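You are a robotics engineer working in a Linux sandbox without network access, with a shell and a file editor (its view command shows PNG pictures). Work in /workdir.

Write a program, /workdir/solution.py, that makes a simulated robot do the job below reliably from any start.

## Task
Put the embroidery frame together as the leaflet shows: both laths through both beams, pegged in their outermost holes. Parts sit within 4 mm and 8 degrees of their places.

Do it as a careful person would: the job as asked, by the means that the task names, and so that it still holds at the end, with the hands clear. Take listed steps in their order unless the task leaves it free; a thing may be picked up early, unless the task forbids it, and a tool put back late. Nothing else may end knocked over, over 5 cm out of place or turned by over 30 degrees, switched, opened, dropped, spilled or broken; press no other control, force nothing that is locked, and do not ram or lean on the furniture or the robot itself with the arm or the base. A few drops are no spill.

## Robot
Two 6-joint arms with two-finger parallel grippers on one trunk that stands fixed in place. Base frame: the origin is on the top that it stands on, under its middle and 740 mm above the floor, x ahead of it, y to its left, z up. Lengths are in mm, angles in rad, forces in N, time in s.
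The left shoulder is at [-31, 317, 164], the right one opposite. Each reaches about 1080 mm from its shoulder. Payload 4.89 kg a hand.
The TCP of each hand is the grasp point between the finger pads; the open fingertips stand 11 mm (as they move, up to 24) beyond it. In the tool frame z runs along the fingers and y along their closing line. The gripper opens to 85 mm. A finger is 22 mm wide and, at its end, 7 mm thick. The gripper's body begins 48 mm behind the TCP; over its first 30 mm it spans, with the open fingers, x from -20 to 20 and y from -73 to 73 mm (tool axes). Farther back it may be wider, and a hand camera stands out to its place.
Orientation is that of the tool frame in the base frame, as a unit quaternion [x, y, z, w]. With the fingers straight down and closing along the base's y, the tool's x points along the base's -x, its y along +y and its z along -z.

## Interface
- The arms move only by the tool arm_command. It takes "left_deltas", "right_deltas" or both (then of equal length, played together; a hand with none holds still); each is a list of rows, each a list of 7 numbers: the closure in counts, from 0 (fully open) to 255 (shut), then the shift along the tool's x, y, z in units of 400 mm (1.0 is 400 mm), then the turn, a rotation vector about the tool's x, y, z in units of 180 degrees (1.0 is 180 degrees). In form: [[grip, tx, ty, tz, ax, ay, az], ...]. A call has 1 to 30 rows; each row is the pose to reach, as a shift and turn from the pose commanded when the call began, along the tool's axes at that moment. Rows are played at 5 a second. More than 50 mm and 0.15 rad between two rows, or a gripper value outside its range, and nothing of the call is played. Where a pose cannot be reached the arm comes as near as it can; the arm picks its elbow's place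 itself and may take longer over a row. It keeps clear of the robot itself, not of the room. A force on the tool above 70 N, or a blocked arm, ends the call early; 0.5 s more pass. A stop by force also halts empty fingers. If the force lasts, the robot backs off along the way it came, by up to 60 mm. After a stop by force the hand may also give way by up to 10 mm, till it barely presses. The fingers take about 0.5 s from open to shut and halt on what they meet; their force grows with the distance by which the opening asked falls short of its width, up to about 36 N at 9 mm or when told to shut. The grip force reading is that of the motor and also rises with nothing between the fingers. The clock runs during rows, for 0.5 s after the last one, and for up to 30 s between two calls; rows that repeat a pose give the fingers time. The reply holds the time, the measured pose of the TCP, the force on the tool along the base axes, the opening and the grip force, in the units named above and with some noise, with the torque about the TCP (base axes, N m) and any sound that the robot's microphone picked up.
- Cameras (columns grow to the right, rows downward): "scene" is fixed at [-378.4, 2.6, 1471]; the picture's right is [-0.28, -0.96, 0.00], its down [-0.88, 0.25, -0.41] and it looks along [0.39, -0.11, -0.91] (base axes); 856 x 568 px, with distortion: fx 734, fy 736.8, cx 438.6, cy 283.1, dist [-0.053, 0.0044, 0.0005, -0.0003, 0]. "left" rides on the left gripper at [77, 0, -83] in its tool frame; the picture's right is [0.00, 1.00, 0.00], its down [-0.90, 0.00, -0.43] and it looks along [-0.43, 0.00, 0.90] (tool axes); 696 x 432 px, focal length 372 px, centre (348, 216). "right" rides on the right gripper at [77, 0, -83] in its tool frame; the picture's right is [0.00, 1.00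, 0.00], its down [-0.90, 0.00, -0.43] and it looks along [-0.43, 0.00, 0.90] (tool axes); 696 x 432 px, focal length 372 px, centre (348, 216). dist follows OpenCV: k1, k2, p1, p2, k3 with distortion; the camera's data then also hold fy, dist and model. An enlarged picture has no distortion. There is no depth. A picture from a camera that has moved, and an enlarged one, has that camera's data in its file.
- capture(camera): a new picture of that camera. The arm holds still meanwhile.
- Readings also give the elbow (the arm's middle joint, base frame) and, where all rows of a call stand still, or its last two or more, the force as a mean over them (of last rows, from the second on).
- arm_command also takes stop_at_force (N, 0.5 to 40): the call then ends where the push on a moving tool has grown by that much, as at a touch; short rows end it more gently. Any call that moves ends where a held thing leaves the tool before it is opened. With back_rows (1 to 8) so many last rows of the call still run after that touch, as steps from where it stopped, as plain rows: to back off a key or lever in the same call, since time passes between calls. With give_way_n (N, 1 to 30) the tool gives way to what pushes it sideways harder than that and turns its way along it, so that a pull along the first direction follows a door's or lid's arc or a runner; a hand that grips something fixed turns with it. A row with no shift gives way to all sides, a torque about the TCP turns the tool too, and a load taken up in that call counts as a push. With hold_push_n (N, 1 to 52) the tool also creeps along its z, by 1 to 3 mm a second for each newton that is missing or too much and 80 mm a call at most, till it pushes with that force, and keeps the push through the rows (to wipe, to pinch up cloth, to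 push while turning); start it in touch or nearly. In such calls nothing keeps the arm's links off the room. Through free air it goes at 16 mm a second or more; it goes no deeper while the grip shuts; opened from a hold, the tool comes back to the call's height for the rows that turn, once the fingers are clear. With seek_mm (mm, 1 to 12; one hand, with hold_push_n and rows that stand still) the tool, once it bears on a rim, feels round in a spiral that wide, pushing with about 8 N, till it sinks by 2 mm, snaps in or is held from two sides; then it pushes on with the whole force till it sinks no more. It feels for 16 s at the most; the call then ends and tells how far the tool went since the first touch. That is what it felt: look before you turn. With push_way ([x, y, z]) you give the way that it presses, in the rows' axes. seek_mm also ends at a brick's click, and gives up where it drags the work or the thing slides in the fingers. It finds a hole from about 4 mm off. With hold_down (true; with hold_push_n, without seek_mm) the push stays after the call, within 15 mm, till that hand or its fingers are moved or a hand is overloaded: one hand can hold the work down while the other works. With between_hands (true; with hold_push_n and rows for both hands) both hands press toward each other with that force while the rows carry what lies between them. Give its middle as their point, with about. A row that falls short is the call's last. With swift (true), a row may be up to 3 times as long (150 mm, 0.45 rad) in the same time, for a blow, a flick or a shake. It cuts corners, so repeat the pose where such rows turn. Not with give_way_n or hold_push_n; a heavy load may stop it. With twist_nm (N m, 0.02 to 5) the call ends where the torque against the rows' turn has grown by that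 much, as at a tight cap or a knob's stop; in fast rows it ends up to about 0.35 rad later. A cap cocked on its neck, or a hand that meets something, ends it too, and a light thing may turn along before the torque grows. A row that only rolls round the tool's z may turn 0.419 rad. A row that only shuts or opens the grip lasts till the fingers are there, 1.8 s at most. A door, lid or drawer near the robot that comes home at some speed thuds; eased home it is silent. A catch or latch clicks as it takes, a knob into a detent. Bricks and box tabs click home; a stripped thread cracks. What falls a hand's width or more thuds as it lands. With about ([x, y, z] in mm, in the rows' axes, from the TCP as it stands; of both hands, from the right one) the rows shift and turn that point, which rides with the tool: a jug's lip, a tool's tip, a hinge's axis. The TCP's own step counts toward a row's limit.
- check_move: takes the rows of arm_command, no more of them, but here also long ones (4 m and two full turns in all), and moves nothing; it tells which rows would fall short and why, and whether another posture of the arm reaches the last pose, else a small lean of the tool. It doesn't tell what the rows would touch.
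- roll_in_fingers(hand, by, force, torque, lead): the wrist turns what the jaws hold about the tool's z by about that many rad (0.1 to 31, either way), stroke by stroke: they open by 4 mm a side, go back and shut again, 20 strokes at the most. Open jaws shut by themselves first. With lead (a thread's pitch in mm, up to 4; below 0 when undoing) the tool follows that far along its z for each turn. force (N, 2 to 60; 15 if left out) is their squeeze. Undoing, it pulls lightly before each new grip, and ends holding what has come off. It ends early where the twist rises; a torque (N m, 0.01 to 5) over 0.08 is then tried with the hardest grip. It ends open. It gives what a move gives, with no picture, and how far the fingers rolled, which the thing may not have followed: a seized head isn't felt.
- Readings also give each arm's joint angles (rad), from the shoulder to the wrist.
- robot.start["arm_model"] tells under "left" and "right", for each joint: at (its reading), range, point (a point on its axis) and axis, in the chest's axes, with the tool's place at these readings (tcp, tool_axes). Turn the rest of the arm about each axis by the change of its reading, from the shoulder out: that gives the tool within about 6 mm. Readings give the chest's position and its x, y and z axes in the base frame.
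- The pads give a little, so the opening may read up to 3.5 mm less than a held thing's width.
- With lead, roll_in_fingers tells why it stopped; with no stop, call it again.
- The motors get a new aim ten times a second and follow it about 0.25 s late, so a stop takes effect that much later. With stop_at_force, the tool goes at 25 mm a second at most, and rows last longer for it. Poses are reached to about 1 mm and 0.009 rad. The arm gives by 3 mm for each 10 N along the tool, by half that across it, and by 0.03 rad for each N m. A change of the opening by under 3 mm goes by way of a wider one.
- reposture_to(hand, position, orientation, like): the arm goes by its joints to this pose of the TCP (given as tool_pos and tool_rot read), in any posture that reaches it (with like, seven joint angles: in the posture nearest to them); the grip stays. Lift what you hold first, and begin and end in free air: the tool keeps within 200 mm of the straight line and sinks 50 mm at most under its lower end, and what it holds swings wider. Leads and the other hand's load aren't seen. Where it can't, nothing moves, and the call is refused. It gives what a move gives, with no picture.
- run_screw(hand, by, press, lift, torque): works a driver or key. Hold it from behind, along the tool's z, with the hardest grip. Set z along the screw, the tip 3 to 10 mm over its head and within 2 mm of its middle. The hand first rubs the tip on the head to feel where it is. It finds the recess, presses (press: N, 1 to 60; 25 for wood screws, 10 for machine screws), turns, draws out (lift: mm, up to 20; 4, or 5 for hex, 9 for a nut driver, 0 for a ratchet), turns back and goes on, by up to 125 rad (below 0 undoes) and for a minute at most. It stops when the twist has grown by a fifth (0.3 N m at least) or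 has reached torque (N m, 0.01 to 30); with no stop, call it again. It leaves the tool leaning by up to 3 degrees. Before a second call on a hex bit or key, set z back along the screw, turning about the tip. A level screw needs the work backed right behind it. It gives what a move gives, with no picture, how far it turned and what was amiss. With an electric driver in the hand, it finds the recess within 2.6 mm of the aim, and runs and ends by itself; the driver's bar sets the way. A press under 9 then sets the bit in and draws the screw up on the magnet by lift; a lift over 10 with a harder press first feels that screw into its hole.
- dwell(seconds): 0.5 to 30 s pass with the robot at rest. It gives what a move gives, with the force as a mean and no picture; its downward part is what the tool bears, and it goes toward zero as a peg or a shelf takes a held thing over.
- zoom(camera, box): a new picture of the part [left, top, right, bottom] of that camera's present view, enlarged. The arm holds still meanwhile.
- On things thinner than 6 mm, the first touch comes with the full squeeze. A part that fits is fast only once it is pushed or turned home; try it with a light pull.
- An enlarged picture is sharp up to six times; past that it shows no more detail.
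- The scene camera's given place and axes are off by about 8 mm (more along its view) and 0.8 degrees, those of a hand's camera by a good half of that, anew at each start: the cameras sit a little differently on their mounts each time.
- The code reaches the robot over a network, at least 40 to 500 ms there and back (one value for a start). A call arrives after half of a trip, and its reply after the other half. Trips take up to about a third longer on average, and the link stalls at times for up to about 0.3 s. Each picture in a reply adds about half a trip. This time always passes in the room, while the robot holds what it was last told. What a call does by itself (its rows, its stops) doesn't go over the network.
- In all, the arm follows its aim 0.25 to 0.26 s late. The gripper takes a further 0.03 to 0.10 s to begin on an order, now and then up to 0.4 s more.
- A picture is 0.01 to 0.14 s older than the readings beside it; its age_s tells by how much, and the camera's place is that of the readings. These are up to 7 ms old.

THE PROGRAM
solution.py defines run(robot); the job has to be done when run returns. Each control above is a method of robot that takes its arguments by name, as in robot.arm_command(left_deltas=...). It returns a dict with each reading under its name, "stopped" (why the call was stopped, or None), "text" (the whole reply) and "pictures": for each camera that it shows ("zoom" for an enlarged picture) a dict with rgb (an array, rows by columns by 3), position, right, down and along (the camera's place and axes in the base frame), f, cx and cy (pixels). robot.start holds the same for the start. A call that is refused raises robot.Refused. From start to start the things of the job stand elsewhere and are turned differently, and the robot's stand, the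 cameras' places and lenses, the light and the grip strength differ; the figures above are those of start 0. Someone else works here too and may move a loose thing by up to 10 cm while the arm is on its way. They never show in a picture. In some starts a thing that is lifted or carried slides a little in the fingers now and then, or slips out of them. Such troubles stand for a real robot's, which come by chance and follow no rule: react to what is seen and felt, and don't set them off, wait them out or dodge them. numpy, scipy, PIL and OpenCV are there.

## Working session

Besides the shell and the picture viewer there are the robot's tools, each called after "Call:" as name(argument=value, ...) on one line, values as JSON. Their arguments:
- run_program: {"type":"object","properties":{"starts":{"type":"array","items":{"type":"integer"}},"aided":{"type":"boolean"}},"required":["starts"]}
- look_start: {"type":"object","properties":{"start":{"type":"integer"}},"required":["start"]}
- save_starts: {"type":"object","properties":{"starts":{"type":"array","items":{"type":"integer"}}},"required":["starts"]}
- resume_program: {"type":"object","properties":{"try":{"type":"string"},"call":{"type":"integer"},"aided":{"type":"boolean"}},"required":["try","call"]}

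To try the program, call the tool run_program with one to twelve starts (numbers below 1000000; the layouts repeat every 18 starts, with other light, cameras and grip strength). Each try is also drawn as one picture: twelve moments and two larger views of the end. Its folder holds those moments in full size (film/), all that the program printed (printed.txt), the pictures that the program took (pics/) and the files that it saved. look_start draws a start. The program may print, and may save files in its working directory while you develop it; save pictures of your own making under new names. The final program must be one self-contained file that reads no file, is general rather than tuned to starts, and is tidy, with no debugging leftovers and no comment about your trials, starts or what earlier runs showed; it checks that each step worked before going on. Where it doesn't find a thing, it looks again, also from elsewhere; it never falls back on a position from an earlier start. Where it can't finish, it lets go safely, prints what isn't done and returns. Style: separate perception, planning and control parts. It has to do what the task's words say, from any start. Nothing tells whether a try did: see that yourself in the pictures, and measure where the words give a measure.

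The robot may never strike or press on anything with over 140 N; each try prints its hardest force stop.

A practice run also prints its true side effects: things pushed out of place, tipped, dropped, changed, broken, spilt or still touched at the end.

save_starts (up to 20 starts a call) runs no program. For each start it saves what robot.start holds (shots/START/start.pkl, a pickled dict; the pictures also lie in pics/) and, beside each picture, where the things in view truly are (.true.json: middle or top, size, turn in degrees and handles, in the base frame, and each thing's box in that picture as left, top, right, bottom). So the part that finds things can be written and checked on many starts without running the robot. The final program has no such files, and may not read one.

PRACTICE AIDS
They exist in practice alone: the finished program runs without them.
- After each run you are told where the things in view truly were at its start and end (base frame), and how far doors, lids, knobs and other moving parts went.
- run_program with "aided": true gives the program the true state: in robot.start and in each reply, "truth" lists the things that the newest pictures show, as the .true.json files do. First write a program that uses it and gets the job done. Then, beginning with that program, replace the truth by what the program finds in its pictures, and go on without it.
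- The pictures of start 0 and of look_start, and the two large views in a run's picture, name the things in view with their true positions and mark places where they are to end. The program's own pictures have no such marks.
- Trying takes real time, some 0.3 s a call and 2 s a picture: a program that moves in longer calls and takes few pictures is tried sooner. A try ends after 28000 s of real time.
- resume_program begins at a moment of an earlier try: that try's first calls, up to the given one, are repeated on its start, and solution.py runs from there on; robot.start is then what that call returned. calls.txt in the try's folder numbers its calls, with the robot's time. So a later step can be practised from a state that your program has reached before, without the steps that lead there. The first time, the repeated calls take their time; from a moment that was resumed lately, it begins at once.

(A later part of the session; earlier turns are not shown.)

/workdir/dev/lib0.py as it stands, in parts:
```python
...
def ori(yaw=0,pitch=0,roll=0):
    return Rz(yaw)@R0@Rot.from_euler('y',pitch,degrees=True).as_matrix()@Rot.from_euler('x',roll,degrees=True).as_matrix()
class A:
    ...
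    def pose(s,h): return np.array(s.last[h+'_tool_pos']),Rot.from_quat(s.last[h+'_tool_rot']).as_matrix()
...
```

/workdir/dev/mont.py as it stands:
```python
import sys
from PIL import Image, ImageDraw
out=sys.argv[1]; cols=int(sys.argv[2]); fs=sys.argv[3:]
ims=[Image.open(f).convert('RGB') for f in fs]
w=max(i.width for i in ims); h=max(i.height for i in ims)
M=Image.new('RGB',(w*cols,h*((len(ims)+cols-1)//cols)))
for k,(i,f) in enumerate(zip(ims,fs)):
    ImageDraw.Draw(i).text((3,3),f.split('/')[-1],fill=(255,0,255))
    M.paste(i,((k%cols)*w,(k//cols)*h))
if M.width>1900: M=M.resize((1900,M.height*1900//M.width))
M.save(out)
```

View /workdir/dev/map.png

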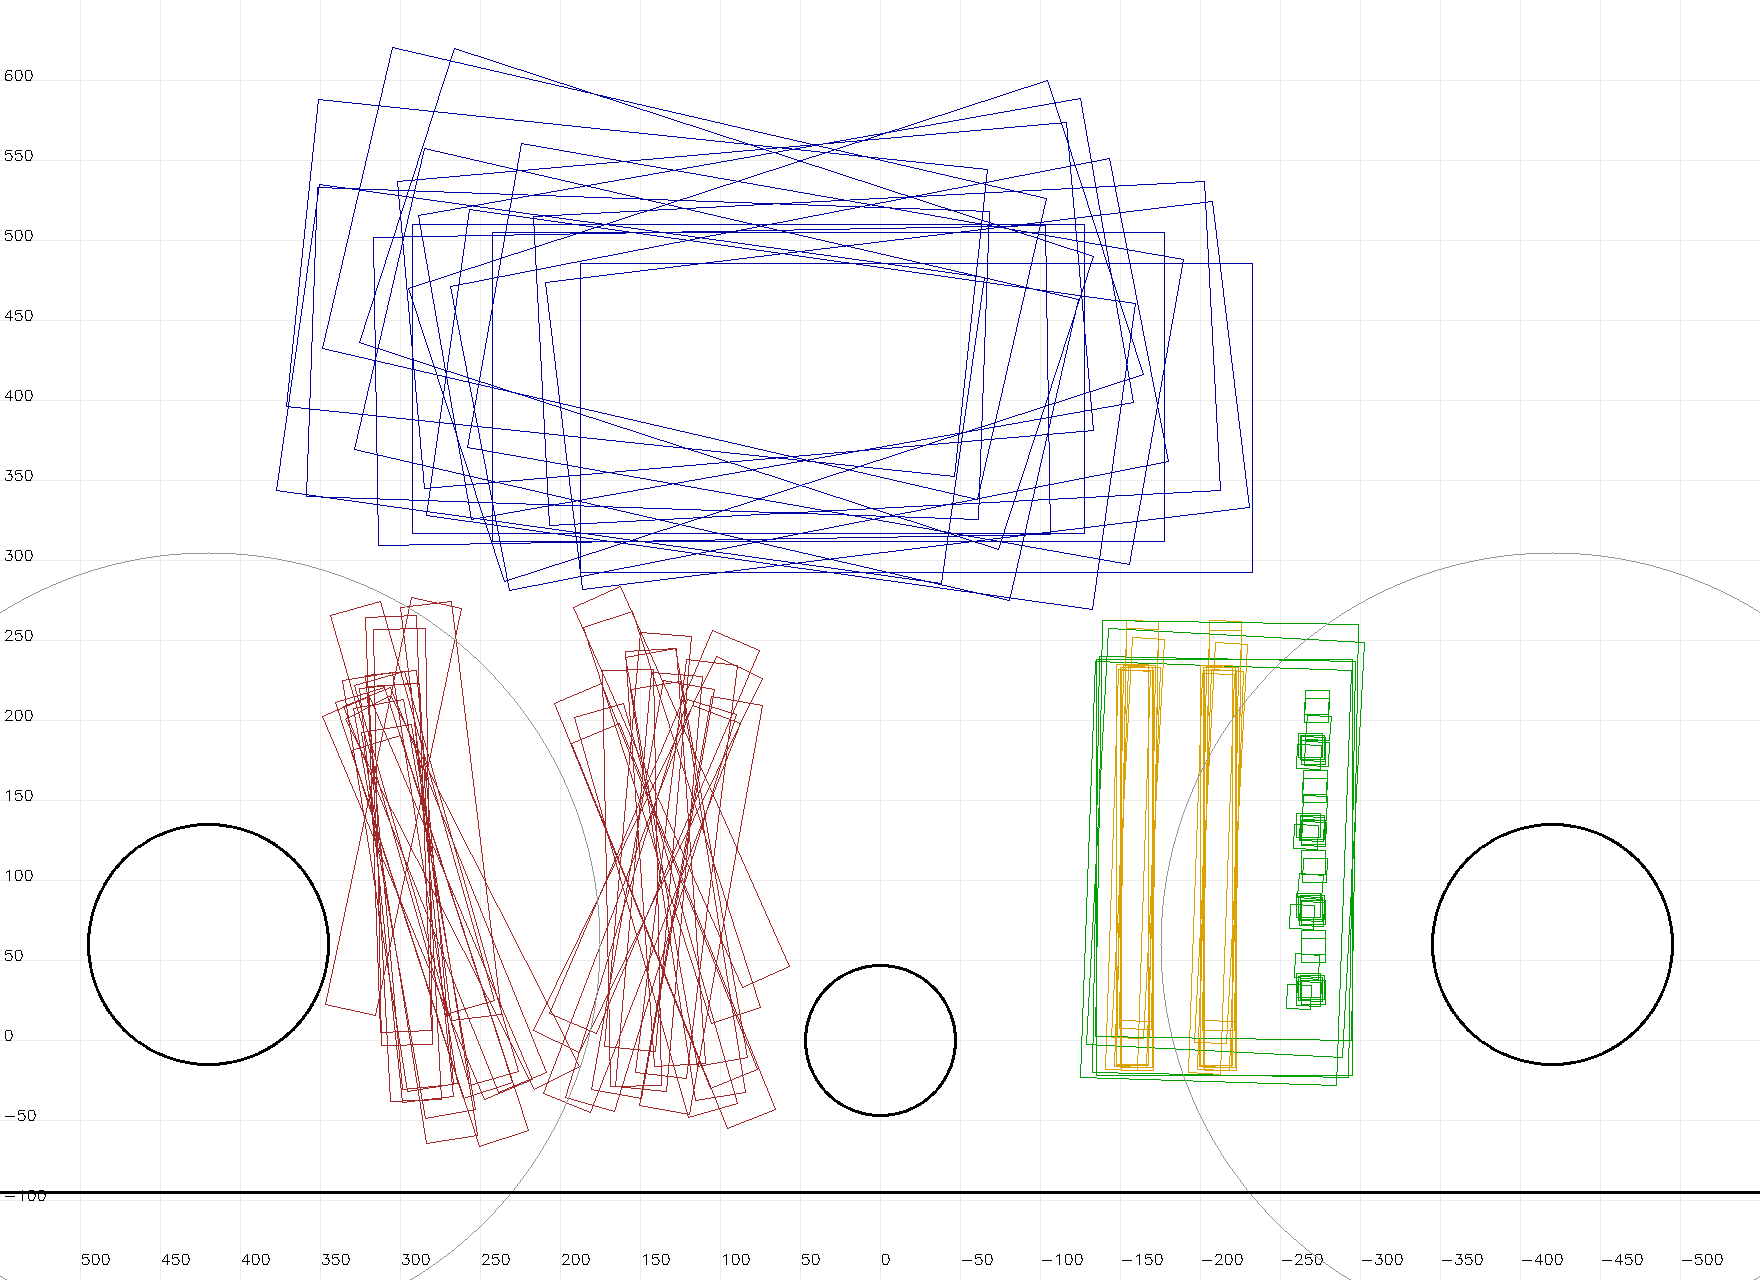

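```bash
cd /workdir; cat > dev/collect.py <<'E'
def run(robot):
    a=A(robot); shots=[]
    def go(h,p,R):
        while True:
            rows=a.rows(h,p,R)
            last=len(rows)<=28
            rows=rows+[rows[-1]]*2 if last else rows[:28]
            a.last=robot.arm_command(**{h+'_deltas':[[float(x) for x in r] for r in rows]})
            if last or a.last['stopped']: break
        e=np.linalg.norm(a.pose(h)[0]-p)
        if e>2.5 or a.last['stopped']: print('MISS',h,p,e,a.last['stopped'])
    def cap(h):
        r=robot.capture(camera=h); shots.append((h,r['pictures'][h],a.last[h+'_tool_pos'],a.last[h+'_tool_rot'],r['truth']))
    print(a.pose('left')[0],a.pose('right')[0])
    p=a.pose('left')[0]; go('left',[p[0],p[1],350],ori(0))
    p=a.pose('right')[0]; go('right',[p[0],p[1],350],ori(0))
    go('left',[220,80,350],ori(-90))
    go('left',[120,120,350],ori(-90))
    go('left',[-60,140,350],ori(-90))
    go('left',[-300,250,350],ori(-90))
    go('right',[400,-420,350],ori(45))
    go('right',[280,-150,350],ori(90))
    go('right',[200,100,330],ori(180,10)); cap('right')
    go('right',[130,220,220],ori(90,20)); cap('right')
    go('right',[150,-100,180],ori(90,35)); cap('right')
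    go('right',[150,200,230],ori(0,25)); cap('right')
    go('right',[130,120,130],ori(-90,25)); cap('right')
    go('right',[180,-100,200],ori(0,25))
    go('right',[130,-212,130],ori(0,25)); cap('right')
    go('right',[150,-100,180],ori(90,35))
    go('right',[108,-260,110],ori(90,32)); cap('right')
    pickle.dump(shots,open('survey.pkl','wb'))
E
cat dev/lib0.py dev/collect.py > solution.py
```

```text
(no output)
```

Call:
run_program(starts=[1,4,7,11,12,17], aided=true)

```text
start 1: the program ran to its end; ended at 47 s after 24 calls; force stops 0; side effects: none; picture: runs/008_start1/film.png
truly, at the start (base frame, mm): frame beam middle [82.0, 149.0, 13.0], turned -111.0 degrees; frame beam middle [127.0, 298.0, 13.0], turned -89.0 degrees; frame lath middle [108.0, -160.0, 24.0], turned -90.0 degrees; frame lath middle [108.0, -212.0, 24.0], turned -90.0 degrees; brass peg middle [33.0, -270.0, 32.0], turned 90.0 degrees; brass peg middle [83.0, -270.0, 32.0], turned 90.0 degrees; brass peg middle [133.0, -270.0, 32.0], turned 90.0 degrees; brass peg middle [183.0, -270.0, 32.0], turned 90.0 degrees; frame leaflet middle [410.0, 156.0, 133.0], turned -98.0 degrees; yellow t-shirt middle [322.0, -444.0, 9.0], its own corners (two of the hem, then the upper outer ends) [[388.0, -323.0, 2.0], [381.0, -324.0, 16.0], [459.0, -425.0, 9.0], [468.0, -435.0, 10.0]], the middle of its top edge [226.0, -347.0, 23.0], 32% lying open
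truly, at the end (base frame, mm): frame beam middle [82.0, 149.0, 13.0], turned -111.0 degrees; frame beam middle [127.0, 298.0, 13.0], turned -89.0 degrees; frame lath middle [108.0, -160.0, 24.0], turned -90.0 degrees; frame lath middle [108.0, -212.0, 24.0], turned -90.0 degrees; brass peg middle [33.0, -270.0, 32.0], turned 90.0 degrees; brass peg middle [83.0, -270.0, 32.0], turned 90.0 degrees; brass peg middle [133.0, -270.0, 32.0], turned 90.0 degrees; brass peg middle [183.0, -270.0, 32.0], turned 90.0 degrees; lath board middle [108.0, -215.0, 17.0], turned -90.0 degrees; yellow t-shirt middle [322.0, -444.0, 9.0], its own corners (two of the hem, then the upper outer ends) [[388.0, -323.0, 2.0], [381.0, -324.0, 16.0], [459.0, -425.0, 9.0], [468.0, -435.0, 10.0]], the middle of its top edge [226.0, -347.0, 23.0], 32% lying open
[469.4 -71.7 252.3] [ 507.  -536.6  246. ]
MISS right [np.float64(506.8), np.float64(-536.8), 350] 2.7386127875257804 None
MISS left [-60, 140, 350] 2.851315485876662 None
MISS right [280, -150, 350] 4.548626166217673 None
MISS right [130, 220, 220] 3.361547262794334 None
MISS right [150, 200, 230] 6.063827174318214 None
MISS right [130, -212, 130] 4.284857057125709 None
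MISS right [150, -100, 180] 3.515679166249398 None
MISS right [108, -260, 110] 3.875564475015219 None

start 4: the program ran to its end; ended at 48 s after 24 calls; force stops 0; side effects: none; picture: runs/008_start4/film.png
truly, at the start (base frame, mm): frame beam middle [101.0, 155.0, 13.0], turned -89.0 degrees; frame lath middle [106.0, -161.0, 24.0], turned -90.0 degrees; frame lath middle [106.0, -213.0, 24.0], turned -90.0 degrees; brass peg middle [30.0, -271.0, 32.0], turned 90.0 degrees; brass peg middle [80.0, -271.0, 32.0], turned 90.0 degrees; brass peg middle [130.0, -271.0, 32.0], turned 90.0 degrees; brass peg middle [180.0, -271.0, 32.0], turned 90.0 degrees; frame leaflet middle [443.0, 65.0, 133.0], turned -72.0 degrees; yellow t-shirt middle [322.0, -444.0, 9.0], its own corners (two of the hem, then the upper outer ends) [[388.0, -323.0, 2.0], [381.0, -324.0, 16.0], [459.0, -425.0, 9.0], [468.0, -435.0, 10.0]], the middle of its top edge [226.0, -347.0, 23.0], 32% lying open
truly, at the end (base frame, mm): frame beam middle [101.0, 155.0, 13.0], turned -89.0 degrees; frame lath middle [106.0, -161.0, 24.0], turned -90.0 degrees; frame lath middle [106.0, -213.0, 24.0], turned -90.0 degrees; brass peg middle [30.0, -271.0, 32.0], turned 90.0 degrees; brass peg middle [80.0, -271.0, 32.0], turned 90.0 degrees; brass peg middle [130.0, -271.0, 32.0], turned 90.0 degrees; brass peg middle [180.0, -271.0, 32.0], turned 90.0 degrees; lath board middle [106.0, -216.0, 17.0], turned -90.0 degrees; yellow t-shirt middle [322.0, -444.0, 9.0], its own corners (two of the hem, then the upper outer ends) [[388.0, -323.0, 2.0], [381.0, -324.0, 16.0], [459.0, -425.0, 9.0], [468.0, -435.0, 10.0]], the middle of its top edge [226.0, -347.0,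 23.0], 32% lying open
[474.3 -21.1 269.7] [ 274.6 -757.1  310.5]
MISS left [120, 120, 350] 2.908607914449782 None
MISS left [-60, 140, 350] 3.507135583350012 None
MISS left [-300, 250, 350] 4.104875150354769 None
MISS right [400, -420, 350] 4.713809499757064 None
MISS right [200, 100, 330] 4.883646178829906 None
MISS right [150, -100, 180] 4.47548880012004 None
MISS right [150, 200, 230] 5.359104402789698 None
MISS right [130, 120, 130] 2.9563490998188944 None
MISS right [130, -212, 130] 3.2832910318763955 None
MISS right [150, -100, 180] 4.503332099679084 None

start 7: the program ran to its end; ended at 48 s after 24 calls; force stops 0; side effects: none; picture: runs/008_start7/film.png
truly, at the start (base frame, mm): frame beam middle [124.0, 145.0, 13.0], turned -95.0 degrees; frame beam middle [92.0, 297.0, 13.0], turned -87.0 degrees; frame lath middle [132.0, -162.0, 24.0], turned -91.0 degrees; frame lath middle [131.0, -214.0, 24.0], turned -91.0 degrees; brass peg middle [56.0, -271.0, 32.0], turned 89.0 degrees; brass peg middle [106.0, -272.0, 32.0], turned 89.0 degrees; brass peg middle [156.0, -272.0, 32.0], turned 89.0 degrees; brass peg middle [206.0, -273.0, 32.0], turned 89.0 degrees; frame leaflet middle [389.0, -23.0, 133.0], turned -90.0 degrees; lath board middle [131.0, -217.0, 17.0], turned -91.0 degrees
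truly, at the end (base frame, mm): frame beam middle [124.0, 145.0, 13.0], turned -95.0 degrees; frame beam middle [92.0, 297.0, 13.0], turned -87.0 degrees; frame lath middle [132.0, -162.0, 24.0], turned -91.0 degrees; frame lath middle [131.0, -214.0, 24.0], turned -91.0 degrees; brass peg middle [56.0, -271.0, 32.0], turned 89.0 degrees; brass peg middle [106.0, -272.0, 32.0], turned 89.0 degrees; brass peg middle [156.0, -272.0, 32.0], turned 89.0 degrees; brass peg middle [206.0, -273.0, 32.0], turned 89.0 degrees; lath board middle [131.0, -217.0, 17.0], turned -91.0 degrees; yellow t-shirt middle [322.0, -444.0, 9.0], its own corners (two of the hem, then the upper outer ends) [[388.0, -323.0, 2.0], [381.0, -324.0, 16.0], [459.0, -425.0, 9.0], [468.0, -435.0, 10.0]], the middle of its top edge [226.0, -347.0, 23.0], 32% lying open; frame leaflet middle [389.0, -23.0, 133.0], turned -90.0 degrees
[384.  -60.2 334.8] [ 302.4 -774.8  329. ]

start 11: the program ran to its end; ended at 46 s after 24 calls; force stops 0; side effects: none; picture: runs/008_start11/film.png
truly, at the start (base frame, mm): frame beam middle [93.0, 120.0, 13.0], turned -81.0 degrees; frame beam middle [89.0, 283.0, 13.0], turned -67.0 degrees; frame lath middle [108.0, -160.0, 24.0], turned -90.0 degrees; frame lath middle [108.0, -212.0, 24.0], turned -90.0 degrees; brass peg middle [33.0, -270.0, 32.0], turned 90.0 degrees; brass peg middle [83.0, -270.0, 32.0], turned 90.0 degrees; brass peg middle [133.0, -270.0, 32.0], turned 90.0 degrees; frame leaflet middle [394.0, 62.0, 133.0], turned -98.0 degrees; yellow t-shirt middle [322.0, -444.0, 9.0], its own corners (two of the hem, then the upper outer ends) [[388.0, -323.0, 2.0], [381.0, -324.0, 16.0], [459.0, -425.0, 9.0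], [468.0, -435.0, 10.0]], the middle of its top edge [226.0, -347.0, 23.0], 32% lying open
truly, at the end (base frame, mm): frame beam middle [93.0, 120.0, 13.0], turned -81.0 degrees; frame beam middle [89.0, 283.0, 13.0], turned -67.0 degrees; frame lath middle [108.0, -160.0, 24.0], turned -90.0 degrees; frame lath middle [108.0, -212.0, 24.0], turned -90.0 degrees; brass peg middle [33.0, -270.0, 32.0], turned 90.0 degrees; brass peg middle [83.0, -270.0, 32.0], turned 90.0 degrees; brass peg middle [133.0, -270.0, 32.0], turned 90.0 degrees; brass peg middle [183.0, -270.0, 32.0], turned 90.0 degrees; lath board middle [108.0, -215.0, 17.0], turned -90.0 degrees; yellow t-shirt middle [322.0, -444.0, 9.0], its own corners (two of the hem, then the upper outer ends) [[388.0, -323.0, 2.0], [381.0, -324.0, 16.0], [459.0, -425.0, 9.0], [468.0, -435.0, 10.0]], the middle of its top edge [226.0, -347.0, 23.0], 32% lying open; frame leaflet middle [394.0, 62.0, 133.0], turned -98.0 degrees
[474.5 -16.7 262.8] [ 411.7 -535.8  283.9]

start 12: the program ran to its end; ended at 44 s after 24 calls; force stops 0; side effects: none; picture: runs/008_start12/film.png
truly, at the start (base frame, mm): frame beam middle [84.0, 143.0, 13.0], turned -107.0 degrees; frame beam middle [92.0, 285.0, 13.0], turned -72.0 degrees; frame lath middle [110.0, -158.0, 24.0], turned -90.0 degrees; frame lath middle [109.0, -210.0, 24.0], turned -90.0 degrees; brass peg middle [34.0, -268.0, 32.0], turned 90.0 degrees; brass peg middle [84.0, -268.0, 32.0], turned 90.0 degrees; brass peg middle [134.0, -268.0, 32.0], turned 90.0 degrees; brass peg middle [184.0, -269.0, 32.0], turned 90.0 degrees; frame leaflet middle [416.0, 102.0, 133.0], turned -103.0 degrees; yellow t-shirt middle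 [322.0, -444.0, 9.0], its own corners (two of the hem, then the upper outer ends) [[388.0, -323.0, 2.0], [381.0, -324.0, 16.0], [459.0, -425.0, 9.0], [468.0, -435.0, 10.0]], the middle of its top edge [226.0, -347.0, 23.0], 32% lying open
truly, at the end (base frame, mm): frame beam middle [84.0, 143.0, 13.0], turned -107.0 degrees; frame beam middle [92.0, 285.0, 13.0], turned -72.0 degrees; frame lath middle [110.0, -158.0, 24.0], turned -90.0 degrees; frame lath middle [109.0, -210.0, 24.0], turned -90.0 degrees; brass peg middle [34.0, -268.0, 32.0], turned 90.0 degrees; brass peg middle [84.0, -268.0, 32.0], turned 90.0 degrees; brass peg middle [134.0, -268.0, 32.0], turned 90.0 degrees; brass peg middle [184.0, -269.0, 32.0], turned 90.0 degrees; lath board middle [109.0, -213.0, 17.0], turned -90.0 degrees; yellow t-shirt middle [322.0, -444.0, 9.0], its own corners (two of the hem, then the upper outer ends) [[388.0, -323.0, 2.0], [381.0, -324.0, 16.0], [459.0, -425.0, 9.0], [468.0, -435.0, 10.0]], the middle of its top edge [226.0, -347.0, 23.0], 32% lying open
[466.2 -90.2 267.7] [ 492.6 -516.8  302.4]
MISS left [-60, 140, 350] 2.509980079602208 None
MISS left [-300, 250, 350] 2.791057147390582 None
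MISS right [150, -100, 180] 3.1890437438203993 None

start 17: the program ran to its end; ended at 48 s after 24 calls; force stops 0; side effects: none; picture: runs/008_start17/film.png
truly, at the start (base frame, mm): frame beam middle [130.0, 141.0, 13.0], turned -113.0 degrees; frame beam middle [82.0, 291.0, 13.0], turned -80.0 degrees; frame lath middle [108.0, -160.0, 24.0], turned -90.0 degrees; frame lath middle [108.0, -212.0, 24.0], turned -90.0 degrees; brass peg middle [33.0, -270.0, 32.0], turned 90.0 degrees; brass peg middle [83.0, -270.0, 32.0], turned 90.0 degrees; brass peg middle [133.0, -270.0, 32.0], turned 90.0 degrees; brass peg middle [183.0, -270.0, 32.0], turned 90.0 degrees; frame leaflet middle [463.0, 96.0, 133.0], turned -108.0 degrees
truly, at the end (base frame, mm): frame beam middle [130.0, 141.0, 13.0], turned -113.0 degrees; frame beam middle [82.0, 291.0, 13.0], turned -80.0 degrees; frame lath middle [108.0, -160.0, 24.0], turned -90.0 degrees; frame lath middle [108.0, -212.0, 24.0], turned -90.0 degrees; brass peg middle [33.0, -270.0, 32.0], turned 90.0 degrees; brass peg middle [83.0, -270.0, 32.0], turned 90.0 degrees; brass peg middle [133.0, -270.0, 32.0], turned 90.0 degrees; brass peg middle [183.0, -270.0, 32.0], turned 90.0 degrees; lath board middle [108.0, -215.0, 17.0], turned -90.0 degrees; yellow t-shirt middle [322.0, -444.0, 9.0], its own corners (two of the hem, then the upper outer ends) [[388.0, -323.0, 2.0], [381.0, -324.0, 16.0], [459.0, -425.0, 9.0], [468.0, -435.0, 10.0]], the middle of its top edge [226.0, -347.0, 23.0], 32% lying open
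[471.3 -56.1 295.5] [ 297.5 -770.9  323. ]
MISS left [120, 120, 350] 2.5612496949731516 None
MISS left [-60, 140, 350] 2.7349588662354685 None
MISS right [280, -150, 350] 3.008321791298273 None
MISS right [200, 100, 330] 3.753664875824679 None
MISS right [130, 220, 220] 3.337663853655719 None
MISS right [150, -100, 180] 4.081666326391708 None
MISS right [150, 200, 230] 3.9924929555354165 None
```

```bash
cd /workdir; python3 dev/mont.py dev/m1.png 3 $(ls runs/008_start1/pics/*right.png | tail -7) $(ls runs/008_start7/pics/*right.png | tail -7|sed -n '1p;7p')  $(ls runs/008_start11/pics/*right.png | tail -7|sed -n '1p;5p;7p') $(ls runs/008_start17/pics/*right.png | tail -7|sed -n '1p;5p;7p')
```

```text
(no output)
```

View /workdir/dev/m1.png

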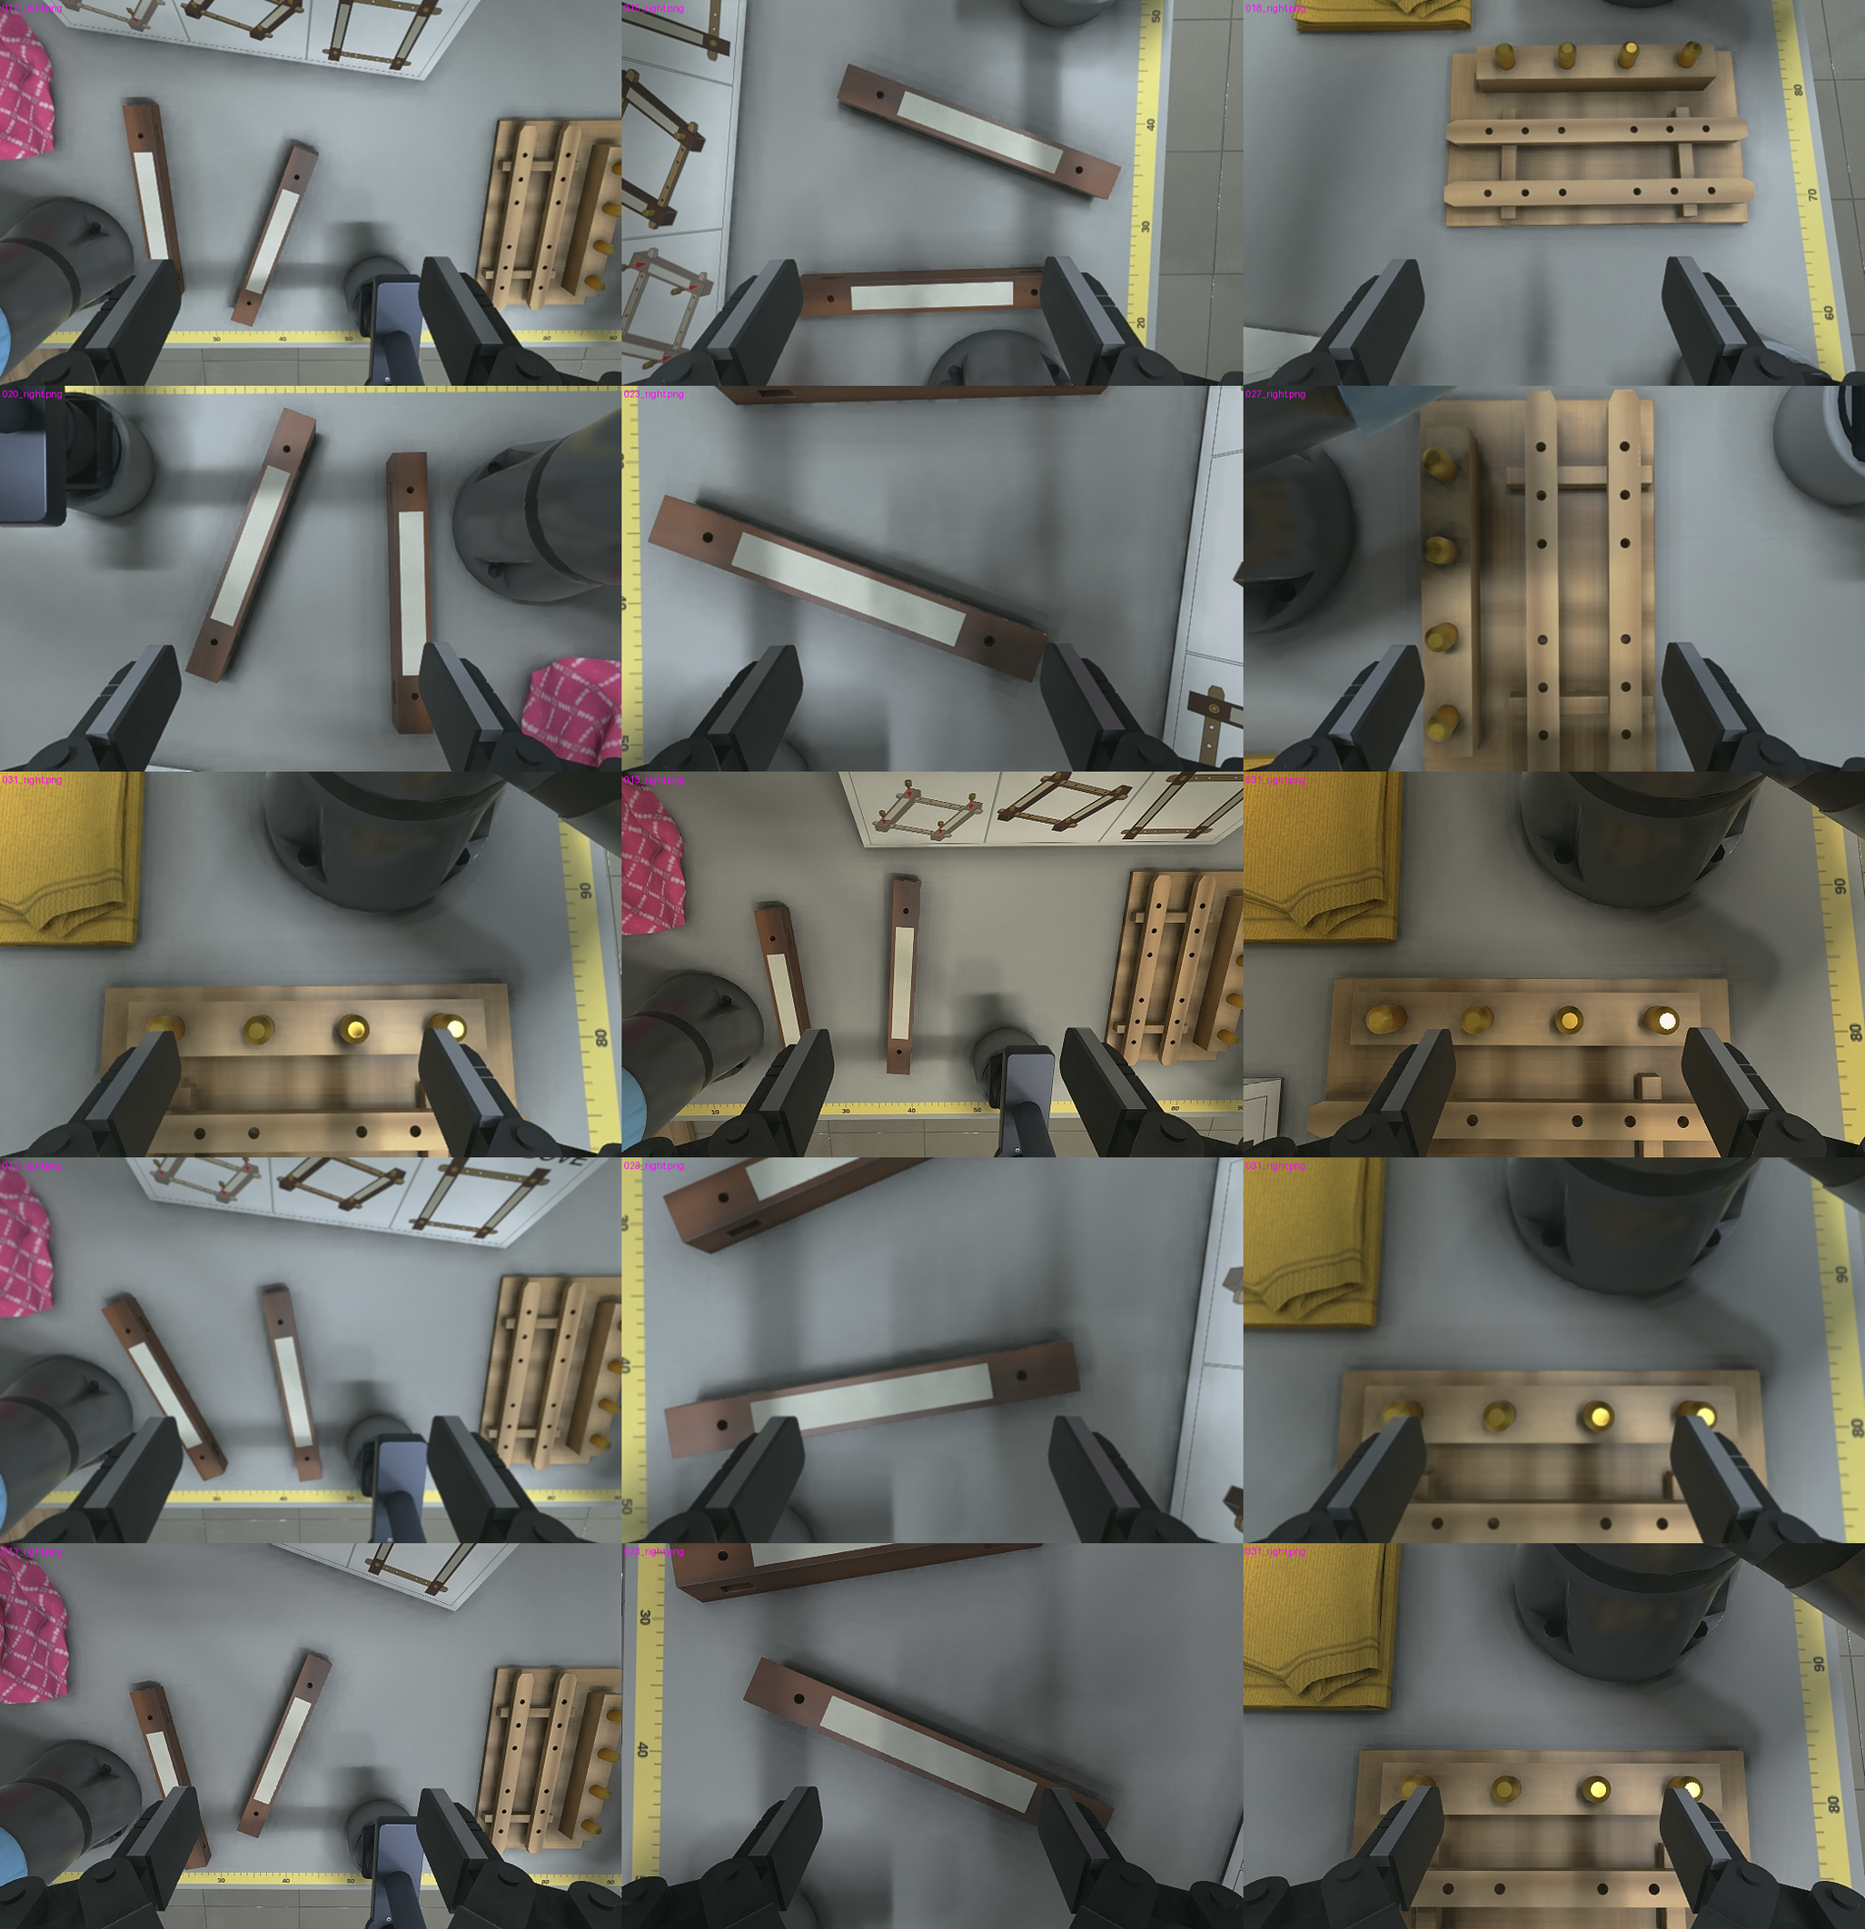

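```bash
cd /workdir; python3 - <<'E'
import pickle,numpy as np,cv2
rows=[]
for s in (1,7,11,17):
    S=pickle.load(open(f'runs/008_start{s}/survey.pkl','rb'))
    im=S[6][1]['rgb'][215:335,110:560].astype(np.float32)
    y=np.log((im[...,1]+8)/(im[...,2]+8)); r=np.log((im[...,0]+8)/(im[...,1]+8))
    g=lambda a,lo,hi: np.repeat(np.clip((a-lo)/(hi-lo)*255,0,255)[...,None],3,2)
    rows.append(np.hstack([im,g(y,0,1.6)]))
    print(S[6][1].keys(), np.median(S[0][1]['rgb'].reshape(-1,3),0), [np.round(np.median(v[1]['rgb'].reshape(-1,3),0)) for v in S[1:]])
cv2.imwrite('dev/m1.png',cv2.resize(np.vstack(rows)[...,::-1].astype(np.uint8),None,fx=2,fy=2,interpolation=cv2.INTER_CUBIC))
E
```

```text
dict_keys(['position', 'right', 'down', 'along', 'f', 'cx', 'cy', 'age_s', 'rgb']) [128. 131. 127.] [array([121., 127., 124.]), array([119., 122., 114.]), array([114., 116., 117.]), array([112., 117., 117.]), array([102., 100.,  88.]), array([108., 108.,  90.])]
dict_keys(['position', 'right', 'down', 'along', 'f', 'cx', 'cy', 'age_s', 'rgb']) [116. 110.  95.] [array([105., 102.,  91.]), array([110., 105.,  87.]), array([110., 105.,  96.]), array([103., 101.,  90.]), array([95., 87., 69.]), array([97., 89., 63.])]
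dict_keys(['position', 'right', 'down', 'along', 'f', 'cx', 'cy', 'age_s', 'rgb']) [126. 128. 125.] [array([108., 114., 113.]), array([123., 126., 120.]), array([90., 93., 94.]), array([110., 116., 116.]), array([107., 105.,  93.]), array([99., 99., 83.])]
dict_keys(['position', 'right', 'down', 'along', 'f', 'cx', 'cy', 'age_s', 'rgb']) [118. 118. 117.] [array([103., 106., 106.]), array([110., 112., 107.]), array([98., 98., 99.]), array([ 97., 101., 101.]), array([88., 85., 77.]), array([98., 96., 77.])]
```

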